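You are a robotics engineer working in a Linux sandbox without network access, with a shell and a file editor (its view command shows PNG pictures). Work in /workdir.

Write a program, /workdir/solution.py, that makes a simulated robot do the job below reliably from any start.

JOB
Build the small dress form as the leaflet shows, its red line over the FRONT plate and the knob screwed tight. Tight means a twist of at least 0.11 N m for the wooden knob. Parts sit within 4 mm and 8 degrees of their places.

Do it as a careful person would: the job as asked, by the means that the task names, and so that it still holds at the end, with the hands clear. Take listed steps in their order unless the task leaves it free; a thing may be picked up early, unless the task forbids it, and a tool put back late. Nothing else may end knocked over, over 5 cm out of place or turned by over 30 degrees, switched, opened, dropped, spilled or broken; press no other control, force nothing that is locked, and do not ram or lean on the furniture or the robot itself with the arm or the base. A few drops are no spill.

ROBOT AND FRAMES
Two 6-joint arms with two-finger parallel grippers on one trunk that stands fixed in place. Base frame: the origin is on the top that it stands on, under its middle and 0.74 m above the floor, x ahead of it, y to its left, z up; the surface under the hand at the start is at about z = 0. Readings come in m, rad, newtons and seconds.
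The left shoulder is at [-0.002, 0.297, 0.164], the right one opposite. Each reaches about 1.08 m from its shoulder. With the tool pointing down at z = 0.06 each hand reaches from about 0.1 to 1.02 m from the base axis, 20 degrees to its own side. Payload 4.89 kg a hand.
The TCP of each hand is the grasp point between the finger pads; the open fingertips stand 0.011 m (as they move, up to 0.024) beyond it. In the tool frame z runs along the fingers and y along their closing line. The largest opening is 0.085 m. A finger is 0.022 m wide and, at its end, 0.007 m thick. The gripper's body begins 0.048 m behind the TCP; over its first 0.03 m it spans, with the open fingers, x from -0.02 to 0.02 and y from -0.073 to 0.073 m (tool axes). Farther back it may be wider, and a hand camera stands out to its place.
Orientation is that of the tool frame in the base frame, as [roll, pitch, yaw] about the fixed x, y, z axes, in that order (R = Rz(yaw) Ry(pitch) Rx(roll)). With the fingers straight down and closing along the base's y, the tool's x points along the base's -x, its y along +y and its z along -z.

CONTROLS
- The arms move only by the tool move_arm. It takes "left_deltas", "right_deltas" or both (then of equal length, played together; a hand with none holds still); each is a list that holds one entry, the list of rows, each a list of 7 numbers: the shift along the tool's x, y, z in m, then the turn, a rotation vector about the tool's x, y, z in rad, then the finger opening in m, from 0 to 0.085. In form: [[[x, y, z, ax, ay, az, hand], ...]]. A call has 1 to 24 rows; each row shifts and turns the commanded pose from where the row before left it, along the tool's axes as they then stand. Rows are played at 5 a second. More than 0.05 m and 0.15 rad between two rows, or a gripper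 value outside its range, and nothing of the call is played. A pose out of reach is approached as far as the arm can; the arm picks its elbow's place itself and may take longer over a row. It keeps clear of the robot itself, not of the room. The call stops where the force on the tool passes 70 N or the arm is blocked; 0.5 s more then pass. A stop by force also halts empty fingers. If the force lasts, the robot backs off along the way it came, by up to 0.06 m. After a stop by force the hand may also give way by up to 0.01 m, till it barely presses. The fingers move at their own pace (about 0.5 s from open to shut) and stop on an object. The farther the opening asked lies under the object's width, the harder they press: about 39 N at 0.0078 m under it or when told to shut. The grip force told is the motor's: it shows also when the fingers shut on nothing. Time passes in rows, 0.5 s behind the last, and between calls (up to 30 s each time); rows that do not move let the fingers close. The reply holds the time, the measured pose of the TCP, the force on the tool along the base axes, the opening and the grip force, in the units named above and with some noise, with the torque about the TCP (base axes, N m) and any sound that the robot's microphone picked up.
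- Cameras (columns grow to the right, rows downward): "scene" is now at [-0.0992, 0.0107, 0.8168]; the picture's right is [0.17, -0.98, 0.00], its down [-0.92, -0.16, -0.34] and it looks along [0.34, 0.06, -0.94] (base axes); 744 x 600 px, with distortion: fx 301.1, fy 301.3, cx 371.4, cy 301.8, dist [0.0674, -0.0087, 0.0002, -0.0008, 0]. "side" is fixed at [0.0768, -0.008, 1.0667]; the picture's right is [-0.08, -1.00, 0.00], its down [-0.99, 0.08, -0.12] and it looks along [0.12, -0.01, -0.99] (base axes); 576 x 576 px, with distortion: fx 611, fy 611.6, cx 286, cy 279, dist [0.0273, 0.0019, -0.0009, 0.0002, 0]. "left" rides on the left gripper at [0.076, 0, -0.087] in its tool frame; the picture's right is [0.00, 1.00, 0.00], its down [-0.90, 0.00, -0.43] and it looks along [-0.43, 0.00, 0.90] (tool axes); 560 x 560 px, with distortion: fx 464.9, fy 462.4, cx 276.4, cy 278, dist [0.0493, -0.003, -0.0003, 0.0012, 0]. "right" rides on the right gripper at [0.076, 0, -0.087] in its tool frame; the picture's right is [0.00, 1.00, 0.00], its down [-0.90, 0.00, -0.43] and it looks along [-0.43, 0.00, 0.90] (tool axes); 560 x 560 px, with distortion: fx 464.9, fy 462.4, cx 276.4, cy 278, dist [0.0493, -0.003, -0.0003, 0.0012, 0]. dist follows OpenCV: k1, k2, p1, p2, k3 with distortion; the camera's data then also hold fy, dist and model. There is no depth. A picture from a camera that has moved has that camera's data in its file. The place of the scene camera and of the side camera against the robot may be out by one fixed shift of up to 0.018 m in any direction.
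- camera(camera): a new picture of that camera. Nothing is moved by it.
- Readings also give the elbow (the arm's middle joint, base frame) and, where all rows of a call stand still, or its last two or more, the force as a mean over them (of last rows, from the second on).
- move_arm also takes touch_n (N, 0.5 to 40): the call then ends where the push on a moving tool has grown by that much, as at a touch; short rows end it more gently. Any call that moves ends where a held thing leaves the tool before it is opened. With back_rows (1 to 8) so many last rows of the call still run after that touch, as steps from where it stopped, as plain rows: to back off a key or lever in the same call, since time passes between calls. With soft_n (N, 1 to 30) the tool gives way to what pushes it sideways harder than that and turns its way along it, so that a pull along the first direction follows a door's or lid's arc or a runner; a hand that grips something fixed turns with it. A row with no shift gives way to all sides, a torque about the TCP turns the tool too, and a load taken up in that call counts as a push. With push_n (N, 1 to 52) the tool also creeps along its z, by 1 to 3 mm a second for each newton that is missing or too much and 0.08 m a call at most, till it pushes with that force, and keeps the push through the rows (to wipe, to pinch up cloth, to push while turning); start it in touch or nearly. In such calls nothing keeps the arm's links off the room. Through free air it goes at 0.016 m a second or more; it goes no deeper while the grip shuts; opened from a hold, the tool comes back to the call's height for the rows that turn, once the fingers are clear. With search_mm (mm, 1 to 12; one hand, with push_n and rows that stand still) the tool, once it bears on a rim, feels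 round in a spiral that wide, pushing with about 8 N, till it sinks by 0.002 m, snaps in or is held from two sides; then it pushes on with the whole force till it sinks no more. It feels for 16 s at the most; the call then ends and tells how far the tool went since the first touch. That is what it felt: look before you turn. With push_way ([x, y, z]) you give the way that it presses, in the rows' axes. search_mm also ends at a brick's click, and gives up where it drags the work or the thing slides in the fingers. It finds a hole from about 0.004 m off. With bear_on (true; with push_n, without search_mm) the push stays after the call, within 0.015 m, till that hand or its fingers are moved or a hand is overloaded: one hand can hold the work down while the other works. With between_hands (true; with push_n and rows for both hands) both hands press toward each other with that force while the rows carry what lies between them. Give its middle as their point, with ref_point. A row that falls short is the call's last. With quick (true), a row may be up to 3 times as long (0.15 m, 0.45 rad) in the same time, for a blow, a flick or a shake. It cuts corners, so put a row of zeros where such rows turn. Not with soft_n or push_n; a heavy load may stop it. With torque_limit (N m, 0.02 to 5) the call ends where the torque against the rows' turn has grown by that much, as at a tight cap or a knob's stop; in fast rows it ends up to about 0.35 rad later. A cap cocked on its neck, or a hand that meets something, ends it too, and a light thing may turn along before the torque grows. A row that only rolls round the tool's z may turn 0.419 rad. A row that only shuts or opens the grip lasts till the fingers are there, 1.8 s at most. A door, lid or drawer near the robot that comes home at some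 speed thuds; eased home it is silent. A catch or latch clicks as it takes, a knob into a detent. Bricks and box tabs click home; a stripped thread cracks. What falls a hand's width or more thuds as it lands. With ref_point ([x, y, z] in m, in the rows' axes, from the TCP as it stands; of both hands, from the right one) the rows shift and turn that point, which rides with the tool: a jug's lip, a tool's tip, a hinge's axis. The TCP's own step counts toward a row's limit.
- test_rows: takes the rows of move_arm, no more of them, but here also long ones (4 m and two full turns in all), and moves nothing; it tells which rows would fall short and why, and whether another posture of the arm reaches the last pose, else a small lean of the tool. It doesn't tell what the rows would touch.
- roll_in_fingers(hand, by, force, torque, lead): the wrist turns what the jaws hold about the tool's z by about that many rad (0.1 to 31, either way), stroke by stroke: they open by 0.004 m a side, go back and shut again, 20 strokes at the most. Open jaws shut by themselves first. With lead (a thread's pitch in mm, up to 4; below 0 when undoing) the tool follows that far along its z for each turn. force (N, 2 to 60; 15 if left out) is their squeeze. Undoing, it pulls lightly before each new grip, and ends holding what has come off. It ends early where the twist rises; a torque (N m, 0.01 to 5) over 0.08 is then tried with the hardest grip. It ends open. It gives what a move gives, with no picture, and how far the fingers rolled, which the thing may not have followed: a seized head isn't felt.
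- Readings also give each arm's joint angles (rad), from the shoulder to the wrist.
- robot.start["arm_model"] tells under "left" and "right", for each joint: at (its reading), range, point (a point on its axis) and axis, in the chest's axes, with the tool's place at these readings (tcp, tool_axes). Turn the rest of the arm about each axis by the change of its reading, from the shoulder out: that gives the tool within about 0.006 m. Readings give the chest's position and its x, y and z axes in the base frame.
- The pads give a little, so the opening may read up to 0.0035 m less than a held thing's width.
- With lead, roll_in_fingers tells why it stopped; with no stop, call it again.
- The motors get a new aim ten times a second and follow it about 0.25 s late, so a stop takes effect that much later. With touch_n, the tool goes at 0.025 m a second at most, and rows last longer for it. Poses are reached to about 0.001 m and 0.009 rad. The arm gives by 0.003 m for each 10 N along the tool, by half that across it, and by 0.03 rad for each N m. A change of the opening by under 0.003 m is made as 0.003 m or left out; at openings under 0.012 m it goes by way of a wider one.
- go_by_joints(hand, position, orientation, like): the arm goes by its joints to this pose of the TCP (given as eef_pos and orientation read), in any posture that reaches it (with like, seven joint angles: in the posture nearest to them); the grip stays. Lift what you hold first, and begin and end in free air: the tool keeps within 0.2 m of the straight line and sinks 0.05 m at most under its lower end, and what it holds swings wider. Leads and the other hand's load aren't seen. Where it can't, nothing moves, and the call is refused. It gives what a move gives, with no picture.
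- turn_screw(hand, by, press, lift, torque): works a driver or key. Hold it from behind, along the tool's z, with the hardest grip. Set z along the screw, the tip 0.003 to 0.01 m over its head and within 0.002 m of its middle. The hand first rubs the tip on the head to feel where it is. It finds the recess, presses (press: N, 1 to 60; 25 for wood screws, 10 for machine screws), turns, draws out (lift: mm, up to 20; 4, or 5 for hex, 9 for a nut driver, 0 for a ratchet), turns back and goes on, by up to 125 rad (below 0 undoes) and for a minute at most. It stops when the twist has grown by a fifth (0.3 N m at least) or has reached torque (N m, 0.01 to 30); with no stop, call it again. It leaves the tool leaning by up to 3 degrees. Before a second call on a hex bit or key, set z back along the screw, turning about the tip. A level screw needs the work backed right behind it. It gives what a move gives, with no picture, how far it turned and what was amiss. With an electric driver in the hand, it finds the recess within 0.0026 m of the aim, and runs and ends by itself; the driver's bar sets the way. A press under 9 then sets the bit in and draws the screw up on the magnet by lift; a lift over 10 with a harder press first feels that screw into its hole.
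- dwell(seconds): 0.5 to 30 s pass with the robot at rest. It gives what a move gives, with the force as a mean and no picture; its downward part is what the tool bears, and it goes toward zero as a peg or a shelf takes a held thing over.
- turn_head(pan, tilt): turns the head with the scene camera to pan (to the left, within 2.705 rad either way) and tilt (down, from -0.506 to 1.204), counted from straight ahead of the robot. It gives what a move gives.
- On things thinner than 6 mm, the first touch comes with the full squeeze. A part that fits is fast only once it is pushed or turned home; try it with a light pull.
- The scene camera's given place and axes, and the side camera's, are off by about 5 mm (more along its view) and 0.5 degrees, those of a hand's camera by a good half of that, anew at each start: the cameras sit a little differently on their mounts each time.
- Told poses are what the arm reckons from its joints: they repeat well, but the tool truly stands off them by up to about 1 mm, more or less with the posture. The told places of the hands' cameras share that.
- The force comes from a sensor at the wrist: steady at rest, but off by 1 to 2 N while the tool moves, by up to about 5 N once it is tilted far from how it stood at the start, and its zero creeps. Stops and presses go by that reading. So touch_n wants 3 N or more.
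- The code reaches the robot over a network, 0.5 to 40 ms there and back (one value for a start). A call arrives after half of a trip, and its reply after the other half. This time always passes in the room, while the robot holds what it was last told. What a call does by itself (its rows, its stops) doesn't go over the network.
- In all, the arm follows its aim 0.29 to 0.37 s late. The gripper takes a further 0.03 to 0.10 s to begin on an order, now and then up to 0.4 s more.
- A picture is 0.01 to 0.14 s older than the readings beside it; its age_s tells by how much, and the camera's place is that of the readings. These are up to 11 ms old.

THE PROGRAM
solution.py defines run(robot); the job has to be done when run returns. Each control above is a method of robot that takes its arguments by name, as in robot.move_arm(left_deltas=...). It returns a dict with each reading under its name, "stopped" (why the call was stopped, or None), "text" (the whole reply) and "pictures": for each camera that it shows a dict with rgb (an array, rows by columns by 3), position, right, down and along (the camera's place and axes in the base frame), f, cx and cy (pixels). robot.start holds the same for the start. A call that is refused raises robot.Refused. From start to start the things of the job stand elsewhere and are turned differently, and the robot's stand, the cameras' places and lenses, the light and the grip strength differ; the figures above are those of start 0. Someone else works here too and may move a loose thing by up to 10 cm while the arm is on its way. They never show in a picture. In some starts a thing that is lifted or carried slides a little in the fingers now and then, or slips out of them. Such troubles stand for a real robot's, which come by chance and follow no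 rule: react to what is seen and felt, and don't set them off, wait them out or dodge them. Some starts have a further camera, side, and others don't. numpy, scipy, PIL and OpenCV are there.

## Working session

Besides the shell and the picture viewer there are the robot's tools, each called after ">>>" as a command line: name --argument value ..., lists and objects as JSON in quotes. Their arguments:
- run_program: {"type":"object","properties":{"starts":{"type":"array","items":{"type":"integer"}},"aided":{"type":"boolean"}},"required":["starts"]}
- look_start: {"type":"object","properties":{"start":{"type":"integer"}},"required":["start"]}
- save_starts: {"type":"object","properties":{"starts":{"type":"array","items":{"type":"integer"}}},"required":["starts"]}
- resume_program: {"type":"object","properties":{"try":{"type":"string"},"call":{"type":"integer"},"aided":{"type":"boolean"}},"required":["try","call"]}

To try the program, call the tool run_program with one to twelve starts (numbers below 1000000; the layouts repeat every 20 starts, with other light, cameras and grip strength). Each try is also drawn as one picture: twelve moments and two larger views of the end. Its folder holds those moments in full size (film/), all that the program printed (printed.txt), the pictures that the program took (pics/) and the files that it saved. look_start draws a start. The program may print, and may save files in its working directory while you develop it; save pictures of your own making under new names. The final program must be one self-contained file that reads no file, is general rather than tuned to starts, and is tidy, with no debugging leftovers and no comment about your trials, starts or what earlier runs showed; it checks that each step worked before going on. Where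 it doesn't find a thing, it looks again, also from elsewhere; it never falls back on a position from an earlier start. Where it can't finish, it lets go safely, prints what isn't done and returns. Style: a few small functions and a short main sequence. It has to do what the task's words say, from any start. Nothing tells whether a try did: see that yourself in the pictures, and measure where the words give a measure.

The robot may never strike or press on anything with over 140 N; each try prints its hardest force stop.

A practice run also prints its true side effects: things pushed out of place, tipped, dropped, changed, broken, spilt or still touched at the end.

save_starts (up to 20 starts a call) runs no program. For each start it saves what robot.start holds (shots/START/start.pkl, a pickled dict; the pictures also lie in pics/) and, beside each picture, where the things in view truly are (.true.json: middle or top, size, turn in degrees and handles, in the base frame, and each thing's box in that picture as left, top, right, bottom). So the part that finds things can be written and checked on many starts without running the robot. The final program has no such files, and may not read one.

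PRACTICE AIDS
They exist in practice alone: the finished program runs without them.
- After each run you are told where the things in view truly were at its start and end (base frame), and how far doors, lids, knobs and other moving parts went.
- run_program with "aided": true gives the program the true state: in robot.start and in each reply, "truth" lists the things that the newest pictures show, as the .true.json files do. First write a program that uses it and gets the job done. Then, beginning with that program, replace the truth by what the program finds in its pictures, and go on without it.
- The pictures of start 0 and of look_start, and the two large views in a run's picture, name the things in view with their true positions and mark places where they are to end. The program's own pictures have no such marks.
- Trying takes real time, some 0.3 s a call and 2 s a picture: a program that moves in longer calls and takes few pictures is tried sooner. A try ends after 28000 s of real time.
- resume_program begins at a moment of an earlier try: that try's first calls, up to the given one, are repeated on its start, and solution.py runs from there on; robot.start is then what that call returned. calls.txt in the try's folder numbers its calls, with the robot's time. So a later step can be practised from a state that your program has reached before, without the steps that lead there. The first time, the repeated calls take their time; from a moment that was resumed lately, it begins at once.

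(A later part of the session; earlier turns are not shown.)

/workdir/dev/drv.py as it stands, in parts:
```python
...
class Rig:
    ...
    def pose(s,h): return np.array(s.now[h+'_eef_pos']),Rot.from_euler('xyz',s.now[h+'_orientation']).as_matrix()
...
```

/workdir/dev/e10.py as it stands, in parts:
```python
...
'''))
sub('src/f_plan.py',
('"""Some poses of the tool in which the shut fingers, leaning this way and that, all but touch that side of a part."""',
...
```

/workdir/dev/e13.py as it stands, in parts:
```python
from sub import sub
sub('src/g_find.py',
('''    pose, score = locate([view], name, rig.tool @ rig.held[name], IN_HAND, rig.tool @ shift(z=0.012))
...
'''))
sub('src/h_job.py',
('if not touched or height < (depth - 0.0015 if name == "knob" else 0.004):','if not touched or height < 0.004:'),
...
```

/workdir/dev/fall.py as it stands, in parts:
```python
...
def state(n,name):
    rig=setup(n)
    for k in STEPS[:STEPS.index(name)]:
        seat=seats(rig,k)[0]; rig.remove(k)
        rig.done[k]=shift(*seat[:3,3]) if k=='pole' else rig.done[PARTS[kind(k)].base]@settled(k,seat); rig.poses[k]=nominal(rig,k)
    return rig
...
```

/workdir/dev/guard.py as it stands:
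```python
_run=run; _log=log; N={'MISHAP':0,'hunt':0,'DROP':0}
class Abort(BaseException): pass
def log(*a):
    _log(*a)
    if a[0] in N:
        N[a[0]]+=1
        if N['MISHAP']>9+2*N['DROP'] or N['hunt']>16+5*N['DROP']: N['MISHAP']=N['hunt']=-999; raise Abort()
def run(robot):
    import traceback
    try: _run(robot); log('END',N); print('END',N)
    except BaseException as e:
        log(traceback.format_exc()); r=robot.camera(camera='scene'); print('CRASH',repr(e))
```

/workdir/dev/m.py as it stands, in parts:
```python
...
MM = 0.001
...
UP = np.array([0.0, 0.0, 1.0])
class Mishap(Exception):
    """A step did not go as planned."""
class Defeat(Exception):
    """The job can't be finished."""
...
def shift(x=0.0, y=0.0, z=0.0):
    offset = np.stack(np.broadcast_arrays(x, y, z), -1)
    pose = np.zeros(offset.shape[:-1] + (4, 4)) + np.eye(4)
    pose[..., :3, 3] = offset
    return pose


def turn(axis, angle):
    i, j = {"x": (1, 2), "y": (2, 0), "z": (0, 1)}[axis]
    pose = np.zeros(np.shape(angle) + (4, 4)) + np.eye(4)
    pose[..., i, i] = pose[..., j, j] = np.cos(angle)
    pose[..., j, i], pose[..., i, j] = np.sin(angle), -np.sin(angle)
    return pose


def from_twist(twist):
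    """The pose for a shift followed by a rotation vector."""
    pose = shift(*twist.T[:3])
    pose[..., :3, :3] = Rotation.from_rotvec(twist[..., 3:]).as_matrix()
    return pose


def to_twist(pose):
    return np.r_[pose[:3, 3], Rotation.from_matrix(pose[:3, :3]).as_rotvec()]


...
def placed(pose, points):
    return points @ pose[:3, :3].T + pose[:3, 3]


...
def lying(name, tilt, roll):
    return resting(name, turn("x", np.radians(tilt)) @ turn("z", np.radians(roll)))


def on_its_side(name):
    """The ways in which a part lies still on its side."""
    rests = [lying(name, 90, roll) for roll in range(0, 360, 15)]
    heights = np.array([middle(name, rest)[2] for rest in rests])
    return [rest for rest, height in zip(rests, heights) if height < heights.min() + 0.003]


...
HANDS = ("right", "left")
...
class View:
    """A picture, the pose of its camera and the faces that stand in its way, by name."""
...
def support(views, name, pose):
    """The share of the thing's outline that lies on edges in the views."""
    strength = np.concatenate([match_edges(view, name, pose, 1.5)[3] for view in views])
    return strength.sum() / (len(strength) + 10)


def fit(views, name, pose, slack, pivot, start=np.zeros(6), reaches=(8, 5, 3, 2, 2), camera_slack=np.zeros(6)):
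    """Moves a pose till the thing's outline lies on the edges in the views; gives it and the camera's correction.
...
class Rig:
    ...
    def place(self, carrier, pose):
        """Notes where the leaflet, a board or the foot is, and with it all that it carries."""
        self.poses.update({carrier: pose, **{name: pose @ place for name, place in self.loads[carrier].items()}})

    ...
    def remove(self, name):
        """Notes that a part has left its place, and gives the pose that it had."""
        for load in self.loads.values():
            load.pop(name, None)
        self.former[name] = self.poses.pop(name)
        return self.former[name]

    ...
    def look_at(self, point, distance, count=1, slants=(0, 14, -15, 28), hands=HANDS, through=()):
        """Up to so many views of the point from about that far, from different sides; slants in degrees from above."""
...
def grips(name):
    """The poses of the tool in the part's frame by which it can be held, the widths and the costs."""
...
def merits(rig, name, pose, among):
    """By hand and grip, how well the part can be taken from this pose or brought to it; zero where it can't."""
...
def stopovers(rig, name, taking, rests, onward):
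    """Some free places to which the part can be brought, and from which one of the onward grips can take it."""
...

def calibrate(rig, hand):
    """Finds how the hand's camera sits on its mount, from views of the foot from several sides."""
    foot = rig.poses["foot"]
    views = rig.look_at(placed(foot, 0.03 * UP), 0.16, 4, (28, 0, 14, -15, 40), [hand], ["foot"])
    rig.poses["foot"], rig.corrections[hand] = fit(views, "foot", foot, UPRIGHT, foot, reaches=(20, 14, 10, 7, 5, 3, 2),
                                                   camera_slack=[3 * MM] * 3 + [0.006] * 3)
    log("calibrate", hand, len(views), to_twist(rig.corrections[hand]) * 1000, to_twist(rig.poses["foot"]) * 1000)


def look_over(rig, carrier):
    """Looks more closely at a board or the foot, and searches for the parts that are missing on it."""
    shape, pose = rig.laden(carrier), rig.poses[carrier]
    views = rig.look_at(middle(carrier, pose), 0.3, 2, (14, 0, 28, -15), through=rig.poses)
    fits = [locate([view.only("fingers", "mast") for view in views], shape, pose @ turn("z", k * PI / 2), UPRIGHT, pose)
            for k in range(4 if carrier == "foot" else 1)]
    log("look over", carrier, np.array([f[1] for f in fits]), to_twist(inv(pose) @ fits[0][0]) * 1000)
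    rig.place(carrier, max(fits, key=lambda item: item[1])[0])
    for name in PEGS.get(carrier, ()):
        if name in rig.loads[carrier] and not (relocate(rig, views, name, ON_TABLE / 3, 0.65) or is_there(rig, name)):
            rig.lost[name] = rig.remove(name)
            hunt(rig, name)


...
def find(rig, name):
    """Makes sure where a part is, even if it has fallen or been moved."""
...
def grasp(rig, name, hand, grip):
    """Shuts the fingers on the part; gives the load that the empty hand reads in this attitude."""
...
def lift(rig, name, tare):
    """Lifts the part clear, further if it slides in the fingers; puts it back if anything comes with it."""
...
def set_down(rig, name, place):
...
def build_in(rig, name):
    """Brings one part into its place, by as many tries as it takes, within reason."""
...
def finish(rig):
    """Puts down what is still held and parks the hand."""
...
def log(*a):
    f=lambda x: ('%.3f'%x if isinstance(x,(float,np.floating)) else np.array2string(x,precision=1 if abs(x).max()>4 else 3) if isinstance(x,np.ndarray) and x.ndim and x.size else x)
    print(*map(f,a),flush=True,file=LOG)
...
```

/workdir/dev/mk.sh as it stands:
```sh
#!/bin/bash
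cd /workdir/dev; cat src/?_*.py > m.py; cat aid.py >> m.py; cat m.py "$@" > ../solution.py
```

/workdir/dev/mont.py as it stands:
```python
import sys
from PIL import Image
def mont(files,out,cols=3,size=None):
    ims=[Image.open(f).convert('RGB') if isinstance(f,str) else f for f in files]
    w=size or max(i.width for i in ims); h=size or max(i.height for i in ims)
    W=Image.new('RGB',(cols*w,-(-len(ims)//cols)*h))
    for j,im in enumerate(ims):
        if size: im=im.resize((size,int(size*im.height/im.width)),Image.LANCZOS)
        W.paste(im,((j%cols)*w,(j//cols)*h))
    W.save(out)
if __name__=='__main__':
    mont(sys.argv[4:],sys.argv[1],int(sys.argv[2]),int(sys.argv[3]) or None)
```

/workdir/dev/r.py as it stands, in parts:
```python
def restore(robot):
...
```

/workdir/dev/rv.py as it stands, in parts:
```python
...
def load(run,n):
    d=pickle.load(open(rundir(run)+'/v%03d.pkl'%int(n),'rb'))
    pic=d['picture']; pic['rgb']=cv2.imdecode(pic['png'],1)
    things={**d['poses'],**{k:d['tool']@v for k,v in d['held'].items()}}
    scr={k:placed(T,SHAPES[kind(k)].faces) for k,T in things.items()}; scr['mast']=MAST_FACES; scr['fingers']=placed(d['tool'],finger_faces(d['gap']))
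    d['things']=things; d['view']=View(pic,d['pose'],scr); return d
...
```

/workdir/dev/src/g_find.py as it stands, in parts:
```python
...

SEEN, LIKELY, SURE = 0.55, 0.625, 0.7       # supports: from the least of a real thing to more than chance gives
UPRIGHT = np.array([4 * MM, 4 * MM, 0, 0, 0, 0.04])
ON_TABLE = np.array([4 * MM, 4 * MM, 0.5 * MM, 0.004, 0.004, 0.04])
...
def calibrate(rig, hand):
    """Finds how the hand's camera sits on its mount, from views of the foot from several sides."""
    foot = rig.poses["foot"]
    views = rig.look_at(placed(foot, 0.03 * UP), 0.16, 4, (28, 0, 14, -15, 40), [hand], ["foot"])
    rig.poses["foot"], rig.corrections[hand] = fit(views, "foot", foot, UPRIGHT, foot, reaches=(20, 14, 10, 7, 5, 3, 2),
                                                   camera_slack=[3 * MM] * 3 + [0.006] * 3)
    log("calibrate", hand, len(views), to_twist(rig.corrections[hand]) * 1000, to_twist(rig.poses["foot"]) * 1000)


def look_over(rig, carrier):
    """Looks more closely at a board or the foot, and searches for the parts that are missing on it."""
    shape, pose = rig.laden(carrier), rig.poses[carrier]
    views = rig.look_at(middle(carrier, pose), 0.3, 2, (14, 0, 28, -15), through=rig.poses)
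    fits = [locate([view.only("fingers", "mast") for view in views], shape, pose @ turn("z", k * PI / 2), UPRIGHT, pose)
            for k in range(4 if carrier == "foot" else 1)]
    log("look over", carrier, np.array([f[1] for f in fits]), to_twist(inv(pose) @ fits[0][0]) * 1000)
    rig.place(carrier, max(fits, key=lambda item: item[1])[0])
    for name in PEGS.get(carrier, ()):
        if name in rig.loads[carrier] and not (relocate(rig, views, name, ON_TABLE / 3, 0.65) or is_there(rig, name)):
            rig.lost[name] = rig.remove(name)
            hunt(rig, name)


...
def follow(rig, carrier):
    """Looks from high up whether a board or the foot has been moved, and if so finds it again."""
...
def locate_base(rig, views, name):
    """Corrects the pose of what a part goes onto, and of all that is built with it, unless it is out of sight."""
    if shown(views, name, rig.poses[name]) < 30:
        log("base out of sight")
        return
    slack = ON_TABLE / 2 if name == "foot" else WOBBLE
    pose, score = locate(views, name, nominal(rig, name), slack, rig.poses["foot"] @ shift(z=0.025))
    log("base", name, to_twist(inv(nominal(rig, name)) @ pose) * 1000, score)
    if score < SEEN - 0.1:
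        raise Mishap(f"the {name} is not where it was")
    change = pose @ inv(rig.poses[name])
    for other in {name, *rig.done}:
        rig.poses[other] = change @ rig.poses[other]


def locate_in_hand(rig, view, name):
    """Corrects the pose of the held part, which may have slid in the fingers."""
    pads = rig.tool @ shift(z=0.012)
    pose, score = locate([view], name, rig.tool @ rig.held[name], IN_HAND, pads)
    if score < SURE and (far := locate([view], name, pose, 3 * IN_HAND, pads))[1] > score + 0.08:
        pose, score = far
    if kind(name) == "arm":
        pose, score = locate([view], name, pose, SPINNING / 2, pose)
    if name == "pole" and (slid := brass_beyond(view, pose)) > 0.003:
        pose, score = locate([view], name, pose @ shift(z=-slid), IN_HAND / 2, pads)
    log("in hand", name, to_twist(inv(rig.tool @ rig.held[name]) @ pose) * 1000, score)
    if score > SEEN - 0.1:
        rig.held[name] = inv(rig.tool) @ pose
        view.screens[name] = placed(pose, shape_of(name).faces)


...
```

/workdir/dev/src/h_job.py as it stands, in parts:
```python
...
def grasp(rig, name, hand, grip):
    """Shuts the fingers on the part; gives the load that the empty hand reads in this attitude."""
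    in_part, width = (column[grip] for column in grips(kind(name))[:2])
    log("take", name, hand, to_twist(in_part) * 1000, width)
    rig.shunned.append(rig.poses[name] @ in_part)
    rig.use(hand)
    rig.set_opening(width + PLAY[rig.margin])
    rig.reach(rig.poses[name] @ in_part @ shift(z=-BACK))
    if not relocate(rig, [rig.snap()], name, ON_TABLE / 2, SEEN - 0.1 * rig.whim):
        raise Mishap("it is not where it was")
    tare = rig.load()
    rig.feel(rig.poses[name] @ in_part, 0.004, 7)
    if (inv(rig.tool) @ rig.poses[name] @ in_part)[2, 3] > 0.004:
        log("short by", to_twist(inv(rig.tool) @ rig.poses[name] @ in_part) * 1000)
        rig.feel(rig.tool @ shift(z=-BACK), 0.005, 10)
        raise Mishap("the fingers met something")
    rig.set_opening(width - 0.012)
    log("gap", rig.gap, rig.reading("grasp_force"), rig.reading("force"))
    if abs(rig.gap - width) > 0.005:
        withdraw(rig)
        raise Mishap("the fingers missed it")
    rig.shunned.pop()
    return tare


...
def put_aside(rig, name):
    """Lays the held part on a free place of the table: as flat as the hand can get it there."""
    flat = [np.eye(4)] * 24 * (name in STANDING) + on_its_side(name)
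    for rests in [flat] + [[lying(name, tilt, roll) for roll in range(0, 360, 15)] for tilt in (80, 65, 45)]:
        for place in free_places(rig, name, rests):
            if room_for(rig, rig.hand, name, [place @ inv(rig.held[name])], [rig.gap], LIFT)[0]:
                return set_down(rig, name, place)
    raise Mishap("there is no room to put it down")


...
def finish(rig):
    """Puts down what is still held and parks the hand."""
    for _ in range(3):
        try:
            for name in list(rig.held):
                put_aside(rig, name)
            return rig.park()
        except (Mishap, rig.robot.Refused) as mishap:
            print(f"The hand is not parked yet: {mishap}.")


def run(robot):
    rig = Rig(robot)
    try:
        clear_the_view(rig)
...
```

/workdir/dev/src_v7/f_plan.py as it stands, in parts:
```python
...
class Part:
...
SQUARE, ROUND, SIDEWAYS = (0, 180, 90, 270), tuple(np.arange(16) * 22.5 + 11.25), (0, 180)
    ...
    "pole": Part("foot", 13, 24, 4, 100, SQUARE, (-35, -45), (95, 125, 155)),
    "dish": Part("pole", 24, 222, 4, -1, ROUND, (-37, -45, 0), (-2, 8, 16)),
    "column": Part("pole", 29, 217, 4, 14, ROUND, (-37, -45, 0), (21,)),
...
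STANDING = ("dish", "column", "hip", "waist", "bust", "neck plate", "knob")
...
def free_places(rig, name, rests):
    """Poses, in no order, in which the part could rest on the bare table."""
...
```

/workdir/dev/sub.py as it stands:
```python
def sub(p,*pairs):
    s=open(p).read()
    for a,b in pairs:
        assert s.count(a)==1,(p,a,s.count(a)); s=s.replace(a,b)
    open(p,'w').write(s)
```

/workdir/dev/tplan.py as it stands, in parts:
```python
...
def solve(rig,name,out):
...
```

```bash
cd /workdir/dev; for p in pole dish column hip waist bust "neck plate" knob "first arm" "second arm"; do echo "$p: $(grep -l "hunt $p" ../runs/0[1-4]*/log.txt | cut -d/ -f3 | tr '\n' ' ')"; done; cat > t60.py <<'E'
from rv import *
from multiprocessing import Pool
cv2.setNumThreads(1)
def job(f):
    run=f.split('/')[2].replace('_start','.'); n=0; out=run
    for l in open(f):
        if l.startswith('snap'): n=int(l.split()[1])
        if l.startswith('calibrate'):
            k=int(l.split()[2]); a=[np.array(x.split(']')[0].split(),float)/1000 for x in l.split('[')[1:]]
            C,P=from_twist(a[0]),from_twist(a[1])
            V=[load(run,i)['view'] for i in range(n-k+1,n+1)]
            s=[support([View(v.picture,v.pose@C,v.screens)],'foot',P) for v in V]
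            out+=' | '+' '.join('%.2f'%x for x in sorted(s))
        if l.startswith('look over'): out+=' | '+l[10:14]+' %.2f'%max(map(float,l.split('[')[1].split(']')[0].split()))
    return out
with Pool(2) as p: print('\n'.join(p.map(job,[f for f in sorted(glob.glob('../runs/0[34]*/log.txt')) if 'calibrate' in open(f).read()])))
E
python t60.py
```

```text
pole: 044_start263 
dish: 044_start273 
column: 019_start13 030_start201 030_start224 031_start224 036_start224 044_start269 
hip: 014_start13 014_start19 019_start2 028_start160 028_start187 029_start187 032_start233 032_start237 032_start242 037_start237 044_start262 044_start272 
waist: 032_start239 044_start262 
bust: 014_start13 014_start19 018_start0 024_start100 025_start138 025_start140 028_start160 028_start169 028_start180 039_start260 
neck plate: 014_start13 014_start19 014_start8 024_start107 032_start236 044_start262 
knob: 019_start3 032_start232 039_start250 
first arm: 018_start1 028_start174 032_start239 038_start239 
second arm: 026_start140 027_start140 037_start237 039_start258 
030.201 | 0.86 0.90 0.92 0.93 | 0.92 0.92 0.93 0.97 | foot 0.94 | stan 0.94 | body 0.86
030.202 | 0.89 0.89 0.93 0.94 | 0.89 0.90 0.90 0.96 | foot 0.96 | stan 0.94 | body 0.90
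030.208 | 0.80 0.83 0.84 0.86 | 0.82 0.84 0.86 0.87 | foot 0.95 | stan 0.92 | body 0.90
030.211 | 0.70 0.72 0.77 0.78 | 0.75 0.79 0.81 0.83 | foot 0.81 | stan 0.92 | body 0.84
030.213 | 0.87 0.88 0.90 0.94 | 0.90 0.90 0.92 0.95 | foot 0.93 | stan 0.93 | body 0.85
030.215 | 0.81 0.82 0.82 0.85 | 0.77 0.79 0.80 0.86 | foot 0.92 | stan 0.94 | body 0.85
030.217 | 0.84 0.85 0.90 0.92 | 0.85 0.89 0.90 0.94 | foot 0.92 | stan 0.94 | body 0.87
030.218 | 0.92 0.93 0.93 0.96 | 0.88 0.90 0.93 0.93 | foot 0.93 | stan 0.89 | body 0.84
030.219 | 0.91 0.91 0.92 0.93 | 0.90 0.92 0.94 0.96 | foot 0.95 | stan 0.93 | body 0.93
030.224 | 0.87 0.91 0.93 0.95 | 0.91 0.92 0.94 0.95 | foot 0.90 | stan 0.94 | body 0.91
030.225 | 0.89 0.90 0.94 0.95 | 0.88 0.89 0.90 0.92 | foot 0.94 | stan 0.93 | body 0.88
030.229 | 0.88 0.88 0.91 0.94 | 0.91 0.91 0.91 0.95 | foot 0.94 | stan 0.93 | body 0.90
032.230 | 0.87 0.92 0.92 0.96 | 0.88 0.91 0.91 0.92 | foot 0.93 | stan 0.93 | body 0.86
032.231 | 0.77 0.81 0.82 0.83 | 0.77 0.80 0.83 0.83 | foot 0.93 | stan 0.96 | body 0.90
032.232 | 0.89 0.93 0.93 0.94 | 0.87 0.90 0.92 0.94 | foot 0.95 | stan 0.90 | body 0.92
032.233 | 0.93 0.94 0.94 0.96 | 0.91 0.94 0.95 0.96 | foot 0.95 | stan 0.93 | body 0.87
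032.234 | 0.88 0.91 0.92 0.93 | 0.94 0.94 0.94 0.96 | foot 0.96 | stan 0.94 | body 0.92
032.235 | 0.88 0.90 0.92 0.94 | 0.88 0.89 0.92 0.94 | foot 0.90 | stan 0.93 | body 0.86
032.236 | 0.84 0.88 0.91 0.94 | 0.87 0.88 0.89 0.91 | foot 0.90 | stan 0.92 | body 0.85
032.237 | 0.85 0.88 0.90 0.91 | 0.91 0.94 0.95 0.95 | foot 0.97 | stan 0.93 | body 0.91
032.238 | 0.91 0.91 0.93 0.96 | 0.88 0.88 0.88 0.94 | foot 0.93 | stan 0.88 | body 0.87
032.239 | 0.87 0.95 0.95 0.96 | 0.87 0.88 0.88 0.94 | foot 0.92 | stan 0.89 | body 0.86
032.242 | 0.91 0.93 0.93 0.96 | 0.92 0.95 0.95 0.97 | foot 0.97 | stan 0.94 | body 0.91
032.248 | 0.88 0.88 0.89 0.93 | 0.93 0.95 0.95 0.95 | foot 0.94 | stan 0.93 | body 0.89
039.250 | 0.86 0.89 0.91 0.95 | 0.93 0.94 0.94 0.94 | foot 0.96 | stan 0.95 | body 0.90
039.251 | 0.80 0.81 0.83 0.85 | 0.75 0.76 0.81 0.81 | foot 0.89 | stan 0.93 | body 0.86
039.252 | 0.90 0.91 0.91 0.95 | 0.84 0.88 0.89 0.94 | foot 0.92 | stan 0.93 | body 0.91
039.253 | 0.89 0.91 0.94 0.96 | 0.89 0.89 0.92 0.94 | foot 0.94 | stan 0.94 | body 0.85
039.254 | 0.87 0.88 0.89 0.92 | 0.90 0.93 0.94 0.95 | foot 0.94 | stan 0.93 | body 0.93
039.255 | 0.84 0.84 0.87 0.88 | 0.89 0.89 0.92 0.93 | foot 0.82 | stan 0.86 | body 0.79
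039.256 | 0.84 0.88 0.94 0.94 | 0.88 0.89 0.90 0.93 | foot 0.90 | stan 0.94 | body 0.88
039.257 | 0.90 0.91 0.92 0.92 | 0.88 0.90 0.92 0.93 | foot 0.92 | stan 0.94 | body 0.86
039.258 | 0.92 0.94 0.94 0.95 | 0.91 0.91 0.92 0.92 | foot 0.97 | stan 0.91 | body 0.88
039.259 | 0.92 0.93 0.93 0.95 | 0.90 0.92 0.93 0.97 | foot 0.94 | stan 0.91 | body 0.92
039.260 | 0.88 0.91 0.92 0.94 | 0.87 0.90 0.92 0.94 | foot 0.94 | stan 0.93 | body 0.72
039.261 | 0.87 0.89 0.93 0.94 | 0.86 0.87 0.91 0.92 | foot 0.91 | stan 0.93 | body 0.82
044.262 | 0.89 0.90 0.90 0.96 | 0.89 0.91 0.93 0.96 | foot 0.97 | stan 0.94 | body 0.91
044.263 | 0.18 0.19 0.20 0.21 | 0.13 0.14 0.14 0.14 | foot 0.17 | stan 0.60 | body 0.59 | foot 0.67
044.264 | 0.90 0.91 0.94 0.95 | 0.86 0.88 0.90 0.92 | foot 0.87 | stan 0.85 | body 0.83
044.265 | 0.90 0.91 0.95 0.96 | 0.87 0.89 0.91 0.94 | foot 0.94 | stan 0.92 | body 0.87
044.267 | 0.90 0.95 0.96 0.96 | 0.89 0.95 0.95 0.95 | foot 0.95 | stan 0.92 | body 0.89
044.268 | 0.92 0.93 0.95 0.95 | 0.92 0.92 0.94 0.95 | foot 0.95 | stan 0.94 | body 0.87
044.269 | 0.94 0.95 0.95 0.96 | 0.93 0.94 0.94 0.95 | foot 0.95 | stan 0.93 | body 0.89
044.270 | 0.92 0.92 0.94 0.96 | 0.90 0.90 0.90 0.92 | foot 0.94 | stan 0.92 | body 0.87
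044.271 | 0.74 0.80 0.81 0.82 | 0.79 0.82 0.83 0.86 | foot 0.91 | stan 0.94 | body 0.89
044.272 | 0.87 0.88 0.90 0.93 | 0.88 0.88 0.90 0.95 | foot 0.92 | stan 0.92 | body 0.88
044.273 | 0.91 0.92 0.92 0.92 | 0.90 0.91 0.94 0.94 | foot 0.95 | stan 0.95 | body 0.82
044.274 | 0.89 0.91 0.93 0.95 | 0.93 0.93 0.96 0.96 | foot 0.97 | stan 0.96 | body 0.92
```

```bash
cd /workdir/dev; cat > e14.py <<'E'
from sub import sub
sub('src/g_find.py',
('''    foot = rig.poses["foot"]
    views = rig.look_at(placed(foot, 0.03 * UP), 0.16, 4, (28, 0, 14, -15, 40), [hand], ["foot"])
    rig.poses["foot"], rig.corrections[hand] = fit(views, "foot", foot, UPRIGHT, foot, reaches=(20, 14, 10, 7, 5, 3, 2),
                                                   camera_slack=[3 * MM] * 3 + [0.006] * 3)
    log("calibrate", hand, len(views), to_twist(rig.corrections[hand]) * 1000, to_twist(rig.poses["foot"]) * 1000)
''','''    for _ in range(3):
        foot = rig.poses["foot"]
        views = rig.look_at(placed(foot, 0.03 * UP), 0.16, 4, (28, 0, 14, -15, 40), [hand], ["foot"])
        foot, correction = fit(views, "foot", foot, UPRIGHT, foot, reaches=(20, 14, 10, 7, 5, 3, 2),
                               camera_slack=[3 * MM] * 3 + [0.006] * 3)
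        log("calibrate", hand, len(views), to_twist(correction) * 1000, to_twist(foot) * 1000)
        if all(support([View(v.picture, v.pose @ correction, v.screens)], "foot", foot) > FAINT for v in views):
            rig.poses["foot"], rig.corrections[hand] = foot, correction
            return
        follow(rig, "foot")
    raise Defeat("the foot is not to be made out")
'''),
('''    rig.place(carrier, max(fits, key=lambda item: item[1])[0])
''','''    pose, score = max(fits, key=lambda item: item[1])
    if score < FAINT:
        return follow(rig, carrier)
    rig.place(carrier, pose)
'''),
('''SEEN, LIKELY, SURE = 0.55, 0.625, 0.7       # supports: from the least of a real thing to more than chance gives
''','''FAINT, SEEN, LIKELY, SURE = 0.45, 0.55, 0.625, 0.7      # supports: from the least of a real thing to beyond chance
'''),
('''    if score < SEEN - 0.1:
        raise Mishap(f"the {name} is not where it was")
''','''    if score < FAINT:
        follow(rig, "foot")
        raise Mishap(f"the {name} is not where it was")
'''),
('''    if score > SEEN - 0.1:
        rig.held''','''    if score > FAINT:
        rig.held'''))
sub('src/f_plan.py',('Part("pole", 24, 222, 4, -1, ROUND','Part("pole", 24, 222, 4, 2.2, ROUND'))
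sub('src/h_job.py',
('''    """Lays the held part on a free place of the table: as flat as the hand can get it there."""
    flat = [np.eye(4)] * 24 * (name in STANDING) + on_its_side(name)
    for rests in [flat] + [[lying(name, tilt, roll) for roll in range(0, 360, 15)] for tilt in (80, 65, 45)]:
''','''    """Puts the held part on a free place of the table: upright, or else as flat as the hand can get it there."""
    aslant = [[lying(name, tilt, roll) for roll in range(0, 360, 15)] for tilt in (80, 65, 45)]
    for rests in [[np.eye(4)]] * (name in STANDING) + [on_its_side(name)] + aslant:
'''),
('SEEN - 0.1 * rig.whim','FAINT if rig.whim else SEEN'))
E
python e14.py; ./mk.sh guard.py; cat res.py cont.py; cat aid.py; cat > t61.py <<'E'
from fall import *
# a dish or neck plate upright or upside down on the table
rng=np.random.default_rng(0)
for name in ('dish','neck plate'):
  for flip in (0,180):
    for k in range(6):
        n=int(rng.choice([1,2,3,5,8,13])); rig=state(n,name); rig.remove(name)
        rig.random=rng
        rig.poses[name]=next(free_places(rig,name,[lying(name,flip,0)])); out=[]; t=time.time(); p=rig.poses[name][:2,3]
        solve(rig,name,out); print(n,name,flip,p.round(2),'|'.join(out),'%.0f'%(time.time()-t),flush=True)
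E
python t61.py
```

```text
# res.py RUN N : prints a snippet that restores the rig as at view N
import sys,glob,pickle,numpy as np
r,_,s=sys.argv[1].partition('.')
d=pickle.load(open(glob.glob(f'../runs/{int(r):03d}_start{s or "*"}')[0]+'/v%03d.pkl'%int(sys.argv[2]),'rb'))
L=lambda D:'{'+','.join('%r:np.array(%r)'%(k,np.round(v,7).tolist()) for k,v in D.items())+'}'
P=d['poses']
done=d['done'] if isinstance(d['done'],dict) else None
print(f'''
def restore(robot):
    rig=Rig(robot); rig.hand={d['hand']!r}; rig.poses={L(P)}; rig.held={L(d['held'])}; rig.corrections={L(d['corr'])}
    rig.lost={L(d.get('lost',{}))}
    rig.openings[rig.hand]=max({min(float(d['gap']),.085)}-0.012*bool(rig.held),0)
    if rig.openings[rig.hand]>0.083: rig.openings[rig.hand]=0.085
    for n in {list(d['done'])!r}:
        seat=seat_under(rig,n,rig.poses[n],0.02)
        rig.done[n]=shift(*seat[:3,3]) if n=='pole' else rig.done[PARTS[kind(n)].base]@settled(n,seat)
    for b in PEGS:
        for n in list(rig.loads[b]):
            if n not in rig.poses or norm((rig.poses[b]@rig.loads[b][n]-rig.poses[n])[:3,3])>0.006: del rig.loads[b][n]
    rig.is_tight='knob' in rig.done
    COUNT[0]={int(sys.argv[2])}
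    return rig
''')
def run(robot):
    rig=restore(robot)
    for n in [*rig.held,*rig.lost]: rig.former[n]=shift(9,9,9)
    try:
        for name in [n for n in STEPS if n not in rig.done]+['first arm']:
            log("=====", name, rig.now["time"]); build_in(rig,name)
    except (Defeat, Mishap, robot.Refused) as mishap: print('Stopped at',mishap)
    finish(rig)

# ---- dev hooks
import pickle,time
np.set_printoptions(precision=3,suppress=True,linewidth=220)
LOG=open('log.txt','a') if __name__!='m' else None
def log(*a):
    f=lambda x: ('%.3f'%x if isinstance(x,(float,np.floating)) else np.array2string(x,precision=1 if abs(x).max()>4 else 3) if isinstance(x,np.ndarray) and x.ndim and x.size else x)
    print(*map(f,a),flush=True,file=LOG)
NAMES={'iron foot':'foot','square pole':'pole','pin dish':'dish','wooden column':'column','hip piece':'hip','waist piece':'waist','bust piece':'bust','neck plate':'neck plate','wooden knob':'knob','dress form leaflet':'leaflet','body parts board':'body board','stand parts board':'stand board','arm':'first arm'}
def true_poses(things):
    out={}
    for t in things['things'] if isinstance(things,dict) else things:
        if t['name'] not in NAMES: continue
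        n=NAMES[t['name']]; n='second arm' if n in out else n
        T=shift(*t['centre'])@turn('z',np.radians(t['yaw']))
        if kind(n)=='arm': T=T@turn('y',np.radians(t['tilt']))@shift(.0033,0,.061)
        else: T=T@turn('x',-np.radians(t['tilt']))@shift(0,{'hip':-.0023,'bust':.0034}.get(n,0),-t['size'][2]/2)
        out[n]=T
    return out
_snap=Rig.snap; COUNT=[0]
def snap(self):
    cam=self.robot.camera; box={}
    class Spy:
        def camera(s,**k): box['r']=cam(**k); return box['r']
    robot,self.robot=self.robot,Spy(); v=_snap(self); self.robot=robot; COUNT[0]+=1
    pic={k:x for k,x in v.picture.items() if k!='rgb'}; pic['png']=cv2.imencode('.png',v.picture['rgb'])[1]
    pickle.dump(dict(picture=pic,pose=v.pose,tool=self.tool,gap=self.reading('finger_gap'),hand=self.hand,poses=dict(self.poses),held=dict(self.held),done=list(self.done),lost=dict(self.lost),truth=box['r'].get('truth'),corr=dict(self.corrections),time=self.now['time']),open('v%03d.pkl'%COUNT[0],'wb'))
    log('snap',COUNT[0],self.now['time']); return v
Rig.snap=snap
_play=Rig.play
def play(self,poses,**o):
    r=_play(self,poses,**o)
    if r: log('stopped:',r)
    for k in self.now:
        if 'sound' in k or 'heard' in k: log('SOUND',k,self.now[k])
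    return r
Rig.play=play
13 dish 0 [0.39 0.35] dish l274/-45 3
5 dish 0 [0.25 0.42] dish l115/-37 1
8 dish 0 [0.36 0.41] dish l251/-45 1
8 dish 0 [0.39 0.27] dish r0/-37 1
5 dish 0 [0.41 0.25] dish l282/-37 1
5 dish 0 [0.32 0.41] dish l147/-45 1
3 dish 180 [0.4  0.39] dish l35/-120* >0.33,0.33L|dish l72/-37 21
8 dish 180 [0.41 0.33] dish l327/-135* >0.30,0.28L|dish l63/-37 23
13 dish 180 [0.42 0.4 ] dish l50/-120* >0.14,-0.15L|dish r43/-37 24
8 dish 180 [0.31 0.29] dish l41/-120* >0.37,0.38L|dish l73/-45 21
5 dish 180 [ 0.41 -0.38] dish r303/150* >0.35,-0.37L|dish l17/60* >0.37,0.34|dish l257/-37 36
2 dish 180 [ 0.45 -0.4 ] dish r36/-135* >0.38,-0.39L|dish l26/60* >0.39,0.42|dish l293/-37 38
3 neck plate 0 [0.34 0.33] neck r345/0 3
1 neck plate 0 [ 0.16 -0.39] neck  XXXX 11
13 neck plate 0 [0.42 0.36] neck l276/0 1
1 neck plate 0 [0.27 0.28] neck r2/-12 0
8 neck plate 0 [0.3 0.3] neck r142/0 1
8 neck plate 0 [0.27 0.05] neck r252/-12 1
13 neck plate 180 [ 0.22 -0.12] neck r333/-135* >0.31,-0.14L|neck r280/-90* >0.21,-0.18L|neck r257/60* >0.13,-0.22|neck l263/0 67
5 neck plate 180 [ 0.4  -0.27] neck r139/165* >0.28,0.22L|neck l77/-135* >0.36,0.34L|neck l63/45* >0.32,0.39|neck l138/-12 92
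1 neck plate 180 [0.31 0.4 ] neck l42/-120* >0.34,0.41L|neck l92/60* >0.32,0.32|neck l248/0 21
5 neck plate 180 [0.36 0.32] neck l85/-120* >0.45,0.38L|neck l67/60* >0.36,0.34|neck l266/0 23
1 neck plate 180 [0.37 0.27] neck l72/-120* >0.39,0.41L|neck l44/90* >0.29,0.30L|neck l356/105* >0.43,0.38L|neck l289/60* >0.30,0.28|neck l258/0 62
13 neck plate 180 [0.29 0.37] neck l3/-120* >0.39,0.38L|neck l239/-75* >0.36,0.37L|neck l253/60* >0.33,0.38|neck l172/0 39
```

```bash
cd /workdir/dev; grep -n -B4 -A3 "inspect dish \[237.3" ../runs/044_start273/log.txt | cut -c1-150; python - <<'P'
import re
n=0
for l in open('/workdir/runs/044_start273/calls.txt'):
    if 'camera' in l:
        n+=1
        if 28<=n<=45: print(n,l.strip()[:100])
P
```

```text
140-travel right [ 0.858  0.163  2.08   2.047  1.608 -0.185] [0.033 0.034] 3
141-snap 41 336.300
142-travel right [ 0.802  0.055  2.24   2.263  1.538 -2.34 ] [0.034 0.036] 3
143-snap 42 344.100
144:inspect dish [237.3 -27.3   0.   -0.4  -1.4 854.1] 0.886 True
145-plan dish 4 0
146-plan dish 0 0
147-plan dish 0 0
28 90 239.5 s camera
29 91 239.9 s camera
30 94 249.5 s camera
31 97 253.1 s camera
32 101 266.9 s camera
33 108 280.6 s camera
34 110 284.3 s camera
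35 112 290.7 s camera
36 114 295.6 s camera
37 116 299.7 s camera
38 118 308.3 s camera
39 121 316.8 s camera
40 123 331.5 s camera
41 125 336.3 s camera
42 128 344.1 s camera
43 132 384.2 s camera
44 140 396.1 s camera
45 142 401.1 s camera
```

```bash
cd /workdir/dev; python res.py 44.273 42 > r.py; cat > cont3.py <<'E'
def run(robot):
    rig=restore(robot); name='dish'; rig.lost.pop(name,None); rig.former[name]=shift(9,9,9)
    find(rig,name)
    # leave the dish leaning over so that it comes to lie upside down
    every=np.ones(len(grips(name)[2]),bool); taking=merits(rig,name,rig.poses[name],every)
    for tilt in (125,118,110,100):
        offers=stopovers(rig,name,taking,[lying(name,tilt,r) for r in range(0,360,15)],every)
        log('offers',tilt,len(offers))
        if offers: break
    table=np.array([o[0] for o in offers]); o,h,g=np.unravel_index(table.argmax(),table.shape)
    tare=grasp(rig,name,HANDS[h],g); lift(rig,name,tare); set_down(rig,name,offers[o][1]); log('DROP')
    for name in ('dish','column'):
        log("=====", name, rig.now["time"]); build_in(rig,name)
    finish(rig)
E
./mk.sh r.py cont3.py guard.py
```

```text
(no output)
```

>>> resume_program --try "044_start273" --call 128

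```text
start 273: the program ran to its end; ended at 714 s after 144 calls; force stops 0; side effects: none; picture: runs/045_start273/film.png
truly, at the start (base frame, m): iron foot middle [0.151, -0.006, 0.019], turned -118.0 degrees; square pole middle [0.182, 0.303, 0.131], turned -90.0 degrees; pin dish middle [0.166, 0.2, 0.021], turned -90.0 degrees; wooden column middle [0.07, 0.302, 0.029], turned -90.0 degrees; hip piece middle [0.25, -0.274, 0.033], turned -63.0 degrees; waist piece middle [0.296, -0.367, 0.022], turned -63.0 degrees; bust piece middle [0.337, -0.234, 0.046], turned -62.0 degrees; neck plate middle [0.066, 0.234, 0.013], turned -90.0 degrees; arm middle [0.378, -0.352, 0.083], turned -63.0 degrees; arm middle [0.422, -0.33, 0.083], turned -63.0 degrees; wooden knob middle [0.066, 0.168, 0.022], turned -90.0 degrees; dress form leaflet middle [0.417, 0.046, 0.133], turned -77.0 degrees; body parts board middle [0.318, -0.297, 0.067], turned -63.0 degrees
truly, at the end (base frame, m): iron foot middle [0.151, -0.006, 0.019], turned -118.0 degrees; square pole middle [0.15, -0.008, 0.135], turned -118.0 degrees; pin dish middle [0.151, -0.007, 0.044], turned 63.0 degrees; wooden column middle [0.151, -0.007, 0.063], turned 62.0 degrees; hip piece middle [0.25, -0.274, 0.033], turned -63.0 degrees; waist piece middle [0.296, -0.367, 0.022], turned -63.0 degrees; bust piece middle [0.337, -0.234, 0.046], turned -62.0 degrees; neck plate middle [0.066, 0.234, 0.013], turned -90.0 degrees; arm middle [0.378, -0.352, 0.083], turned -63.0 degrees; arm middle [0.422, -0.33, 0.083], turned -63.0 degrees; wooden knob middle [0.066, 0.168, 0.022], turned -90.0 degrees
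END {'MISHAP': 0, 'hunt': 2, 'DROP': 1}
```

```bash
cd /workdir/dev; grep -v "^snap\|^travel" ../runs/045_start273/log.txt | cut -c1-200; grep -v "^snap\|^travel" ../runs/044_start262/log.txt | grep -B3 -A6 "MISHAP" | cut -c1-180 | head -90
```

```text
inspect dish [237.5 -27.4   0.1  -1.5  -0.9 853.1] 0.942 True
offers 125 0
offers 118 0
offers 110 10
take dish right [   -1.8    -9.1    21.3 -1762.  -1446.  -1017.3] 0.058
relocate dish [ 0.108  0.238 -0.112 -0.332  0.184  0.39 ] 0.933 True
gap 0.058 36.0 [3.3 0.7 3.2]
lifted dish 0.058 0.300
lifted dish 0.058 0.700
in hand dish [ 0.148  0.539  0.112  0.766  2.159 -0.104] 0.939
in hand dish [ 0.239  1.05  -1.259  1.132  1.437 -0.125] 0.904
stopped: stopped in row 11 (right hand): the force on the tool changed by as much as was asked; the commanded pose now lies on the row's line, as far along as the tool got
set down [ 0.1 -0.1  0.3 -6.1 -3.8  2.7]
DROP
===== dish 413.900
inspect dish [  274.9   -55.5    25.7 -1747.    240.    663.8] 0.249 True
hunt dish [ 0.273 -0.049  0.   ] [(0.91, [270.0, -36.0, 8.0])]
inspect dish [ 270.1  -35.6   14.3  458.1 3103.2    3.8] 0.907 True
plan dish 4 0
plan dish 0 0
plan dish 0 0
plan dish 10 61
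take dish right [    1.1    -5.3   -11.4  -359.3  -437.8 -1340.8] 0.057
relocate dish [ 0.079  0.27   0.077 -0.261 -0.085 -0.284] 0.839 True
gap 0.056 36.1 [ 0.5 -0.1  0.5]
lifted dish 0.056 1.200
lifted dish 0.056 0.500
in hand dish [ -0.7  -0.5  -0.6 -27.9  -3.8   0.6] 0.846
in hand dish [0.415 0.164 0.898 1.781 2.033 0.432] 0.805
stopped: stopped in row 11 (right hand): the force on the tool changed by as much as was asked; the commanded pose now lies on the row's line, as far along as the tool got
set down [ 0.226 -0.35  -0.531  1.367  3.481 -3.901]
inspect dish [  261.4   -71.3    28.5   508.5 -1994.7  2165.4] 0.236 True
hunt dish [ 0.262 -0.078  0.   ] [(0.9, [265.0, -46.0, 8.0])]
inspect dish [ 265.   -45.4   -0.    -1.4   -1.4 1319.8] 0.829 True
plan dish 4 15
take dish right [    7.4     1.5    23.9  2821.5   277.9 -1168.7] 0.058
relocate dish [-0.409  0.152  0.015 -0.24   0.403 -1.161] 0.862 True
gap 0.058 36.2 [1.1 2.3 0.3]
lifted dish 0.058 0.600
lifted dish 0.058 0.600
in hand dish [-0.052 -1.068 -0.029 -0.032 -2.845 -0.445] 0.820
peep [114 147 127  99  49  42  99 127 146 168 141  91   0   0  61 134 124] [1 1 1 1 1 1 1 1 1 0 1 1 1 1 1 1 1]
in hand dish [ 1.244  0.178 -0.712  1.191  0.816  0.441] 0.837
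base pole [-0.092  0.07  -0.044  0.483 -2.368  1.87 ] 0.909
in hand dish [ 0.071  0.172  0.474  0.513 -0.831  0.118] 0.842
base pole [ 0.054  0.104 -0.356  2.428 -2.592 -2.207] 0.938
try (0, 0) 0.000 False 204.462 [2.2 2.1 1.5]
stopped: stopped in row 11 (right hand): the force on the tool changed by as much as was asked; the commanded pose now lies on the row's line, as far along as the tool got
seat 0.592 [2.5 3.2 1.9]
relocate dish [-0.1 -0.8  0.3  4.   1.3 11.9] 0.955 True
seated dish [-0.1 -0.8  0.3  4.   1.3 11.9] 0 0
===== column 631.800
relocate column [ 0.9  0.2 -0.1  0.   0.1 -6.7] 0.850 True
plan column 4 3
take column left [   9.     1.8   39.9 2907.6  286.4 -972.9] 0.028
relocate column [ 0.035  0.131  0.068  0.087  0.123 -0.307] 0.874 True
gap 0.028 34.8 [ 0.7 -1.1  2.6]
lifted column 0.028 0.800
lifted column 0.028 0.800
in hand column [ 0.4  0.2 -0.  -5.4  3.1 -1.3] 0.829
peep [108 122 147 147 126  94  50  42  89 133 129 178 141  83   0   0  68] [1 1 1 1 1 1 1 1 1 1 1 1 1 1 1 1 1]
in hand column [-1.567 -0.392  0.113 -3.39  -3.2   -1.515] 0.901
base pole [ 0.4  2.2  0.2  6.  19.6 20.3] 0.918
in hand column [ 0.064  0.176 -0.025 -0.764  0.513 -0.576] 0.893
base pole [ 1.2  2.1 -0.5  5.8 20.9  6.8] 0.924
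try (0, 0) 0.000 False 198.880 [ 0.1 -0.4 -0.4]
stopped: stopped in row 6 (left hand): the force on the tool changed by as much as was asked; the commanded pose now lies on the row's line, as far along as the tool got
seat 1.310 [0.6 0.1 0.4]
relocate column [-1.2 -1.   0.8 -6.2  3.7  0.5] 0.900 True
seated column [-1.2 -1.   0.8 -6.2  3.7  0.5] 0 0
END {'MISHAP': 0, 'hunt': 2, 'DROP': 1}
lifted hip 0.054 1.200
in hand hip [ -0.1  -1.3   0.7 -14.   -5.7  -0.9] 0.893
peep [ 0 17 40  0  0 29  0  0  0  9  0  0  0  5  0  0  0] [1 1 1 1 1 1 1 1 1 1 1 1 1 1 1 1 1]
MISHAP it slipped out of the fingers
hunt hip [0.262 0.196 0.   ] [(0.47, [174.0, 104.0, 37.0]), (0.46, [194.0, 281.0, 21.0]), (0.44, [193.0, 294.0, 39.0])]
hunt hip [0.26 0.27 0.  ] [(0.84, [307.0, 338.0, 26.0]), (0.53, [291.0, 338.0, 44.0]), (0.55, [166.0, 303.0, 32.0]), (0.41, [182.0, 299.0, 41.0])]
inspect hip [ 307.5  338.5    0.     1.6   -2.4 -155.7] 0.876 True
plan hip 1 2
take hip left [   17.5     1.4    25.8    -0.  -2181.7    -0. ] 0.054
relocate hip [-0.639  0.187 -0.047 -0.631 -0.365 -1.046] 0.916 True
--
lifted waist 0.042 0.400
in hand waist [-0.237  0.478  0.311 -0.738 -3.177 -1.831] 0.915
peep [ 98 111 144 149 151 126  94  82  85 104 149 125 143 132  63   0   0] [1 1 1 1 1 1 1 1 1 1 1 1 1 1 1 1 1]
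MISHAP it slipped out of the fingers
hunt waist [ 0.17  -0.165  0.   ] [(0.81, [146.0, -175.0, 37.0]), (0.44, [147.0, -162.0, 31.0]), (0.46, [216.0, -237.0, 22.0])]
inspect waist [  140.8  -187.7    41.  -1499.2  -809.9 -1003.4] 0.897 True
plan waist 1 0
plan waist 0 0
plan waist 0 0
plan waist 10 28
take waist right [    3.9   -14.7    14.    274.1 -2081.7 -2081.7] 0.028
MISHAP there is no free way for the arm
inspect waist [  140.5  -188.     41.  -1488.3  -846.9 -1023.6] 1.018 True
plan waist 1 0
plan waist 0 0
plan waist 0 0
plan waist 10 28
take waist left [   14.7    -3.9    14.   1073.8 -1399.4 -1399.4] 0.028
--
lifted waist 0.028 0.900
lifted waist 0.028 1.000
in hand waist [-0.2 -0.1 -0.5  0.3 -0.3 -4. ] 0.739
MISHAP it slipped out of the fingers
hunt waist [0.354 0.42  0.   ] [(0.82, [448.0, 510.0, 20.0]), (0.43, [443.0, 522.0, 18.0])]
inspect waist [  455.7   499.7    21.4   533.1 -1877.3 -1853.8] 0.826 True
plan waist 1 0
plan waist 0 0
plan waist 10 89
take waist left [   0.     7.1   26.3 1926.9 1926.9 -516.3] 0.064
--
lifted neck plate 0.029 0.600
in hand neck plate [ 0.117  0.541 -0.186  0.221 -0.827 -1.458] 0.890
peep [56 58 52 48 47 50 60 64 71 61 50  2  2 47 64 69 70] [1 1 1 1 1 1 1 1 1 1 1 1 1 1 1 1 1]
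MISHAP it slipped out of the fingers
hunt neck plate [0.146 0.104 0.   ] []
hunt neck plate [0.08 0.09 0.  ] [(0.91, [-19.0, 67.0, 6.0])]
inspect neck plate [  -18.1    66.9     9.2  2674.9 -1587.5  -194.6] 0.808 True
plan neck plate 4 0
plan neck plate 0 0
plan neck plate 0 0
--
take neck plate right [  -16.8    -3.3   -19.1 -1132.   -111.5 -2733. ] 0.028
relocate neck plate [-1.356 -0.872  0.097 -0.065  0.006 -0.241] 0.644 True
gap 0.015 0.0 [-0.1 -1.9 -1.6]
MISHAP the fingers missed it
inspect neck plate [  -16.7    56.8    -0.6    12.5    -0.1 -1311.1] 0.794 True
plan neck plate 4 0
plan neck plate 0 0
plan neck plate 0 0
plan neck plate 0 0
plan neck plate 0 0
--
===== first arm 1631.500
relocate first arm [  0.2  -2.7   0.9  -4.2 -23.6  -4.3] 0.906 True
seated first arm [  0.2  -2.7   0.9  -4.2 -23.6  -4.3] 0 0
END {'MISHAP': 6, 'hunt': 6, 'DROP': 0}
```

```bash
cd /workdir/dev; grep -v "^snap\|^travel" ../runs/044_start269/log.txt | grep -B12 -A12 "hunt column" | cut -c1-180; grep -h -A2 "^follow" ../runs/0[234]*/log.txt | grep "follow\|look over" | cut -c1-110 | head -50; grep -c "^follow" ../runs/0[234]*/log.txt | grep -v ":0"
```

```text
plan column 0 0
plan column 10 59
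take column left [   17.2     3.4    31.1   205.5 -2086.5   118.6] 0.027
relocate column [ 0.279  0.036  0.071 -0.535 -0.167 -1.153] 0.876 True
gap 0.028 44.7 [-0.4  0.8  0.8]
lifted column 0.028 0.300
lifted column 0.028 0.200
in hand column [  0.3  -0.8   0.9 -11.   -4.   -3.4] 0.916
in hand column [-1.541  1.148 -0.076 -0.813 -0.492 -1.586] 0.944
stopped: stopped in row 10 (left hand): the force on the tool changed by as much as was asked; the commanded pose now lies on the row's line, as far along as the tool got
set down [-0.072  0.03   1.068 -2.511  1.29  -1.838]
inspect column [386.4 263.3   0.5   4.7  -0.3 792. ] 0.380 True
hunt column [0.386 0.263 0.   ] [(0.88, [435.0, 225.0, 23.0]), (0.42, [436.0, 195.0, 25.0]), (0.54, [452.0, 210.0, 29.0]), (0.44, [470.0, 205.0, 25.0])]
inspect column [  436.7   224.9     0.1    -0.     -2.  -2312. ] 0.916 True
plan column 4 13
take column left [  -7.6   -5.1   39.9 -729.4 2404.5  244.1] 0.028
relocate column [ 0.067  0.036 -0.048  0.33   0.113  0.037] 0.922 True
gap 0.028 44.4 [-1.1 -0.1 -1.8]
lifted column 0.028 1.200
lifted column 0.028 1.500
in hand column [ 0.5 -0.6  0.   5.8  3.8 -3.1] 0.908
peep [101 139 145 132 101  74  32  78 109 162 176 154 101   0   0   6 113] [1 1 1 1 1 1 1 1 1 1 1 1 1 1 1 1 1]
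in hand column [-0.039  0.983  0.322  1.965  0.052 -0.283] 0.914
base pole [ -0.1   0.6  -0.2  -4.7 -21.6   0.4] 0.870
in hand column [ 0.102 -0.248 -0.206  0.372 -0.298 -0.183] 0.917
follow body board [-1.183 -0.412  0.     0.     0.     0.004] 0.768
follow foot [ 0.447  0.971  0.    -0.     0.    -0.776] 0.444
follow foot [  0.1  -0.2   0.   -0.    0.  -10.6] 0.552
follow foot [-0.8 -0.1  0.   0.  -0.  11.7] 0.524
follow foot [ 0.117  0.019 -0.     0.    -0.    -2.917] 0.556
follow foot [-0.9 -1.3  0.   0.  -0.  19.1] 0.492
follow foot [-1.1 -1.1  0.   0.  -0.  -5.2] 0.496
follow foot [-0.887 -1.197  0.     0.     0.     0.685] 0.502
follow foot [-1.  -0.2 -0.   0.  -0.   4.4] 0.500
follow foot [-0.6 -1.2  0.   0.  -0.  18.4] 0.503
follow foot [ 1.   1.3  0.   0.  -0.   8.6] 0.880
follow body board [-0.057 -1.711  0.     0.     0.     3.702] 0.920
follow foot [ 0.6  1.   0.  -0.   0.   6.5] 0.851
follow foot [ -0.7  -1.    0.   -0.    0.  -13.6] 0.792
follow foot [  0.9   0.4   0.   -0.    0.  -14.5] 0.821
follow foot [-1.256  1.228  0.     0.     0.     3.111] 0.856
follow foot [ 0.9  1.9  0.   0.  -0.  -5. ] 0.453
follow foot [ 1.1 -1.1  0.  -0.  -0.  11.3] 0.888
follow foot [ 0.   0.1  0.   0.   0.  -4.1] 0.222
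follow foot [ 0.5  0.8  0.   0.  -0.   9.7] 0.882
../runs/028_start164/log.txt:1
../runs/028_start187/log.txt:9
../runs/029_start187/log.txt:1
../runs/030_start225/log.txt:1
../runs/032_start235/log.txt:1
../runs/037_start237/log.txt:1
../runs/039_start257/log.txt:1
../runs/039_start258/log.txt:2
../runs/039_start261/log.txt:1
../runs/044_start263/log.txt:1
../runs/044_start273/log.txt:1
```

```bash
cd /workdir/dev; cat > callof.py <<'E'
import sys
n=0
for l in open(f'/workdir/runs/{sys.argv[1]}/calls.txt'):
    if 'camera' in l:
        n+=1
        if n==int(sys.argv[2]): print('call',l.split()[0])
E
grep -n -A6 "===== pole" ../runs/044_start264/log.txt | cut -c1-100; N=$(grep -A3 "===== pole" ../runs/044_start264/log.txt | grep snap | awk '{print $2}'); python callof.py 044_start264 $N; python res.py 44.264 $N > r.py; cat > cont4.py <<'E'
def run(robot):
    rig=restore(robot)
    rig.place('foot',shift(.075,.04)@rig.poses['foot']@turn('z',.2))    # as if the foot had been moved meanwhile
    for name in ('pole','dish'):
        log("=====", name, rig.now["time"]); build_in(rig,name)
    rig.place('foot',shift(.06,-.05)@rig.poses['foot']@turn('z',-.2))
    for name in ('column','hip'):
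        log("=====", name, rig.now["time"]); build_in(rig,name)
    finish(rig)
E
./mk.sh r.py cont4.py guard.py
```

```text
57:===== pole 140.500
58-travel right [1.032 1.004 0.474 0.894 1.149 0.555] [0.036 0.036] 3
59-snap 18 152.400
60-relocate pole [ 0.5 -0.5  0.4  0.3  1.7  6.7] 0.892 True
61-plan pole 4 11
62-take pole right [   0.     9.1  126.7 1872.5 1872.5 -590.4] 0.010
63-travel right [ 1.002  0.72   1.041  1.402  1.065 -2.232] [0.023 0.014] 3
call 48
```

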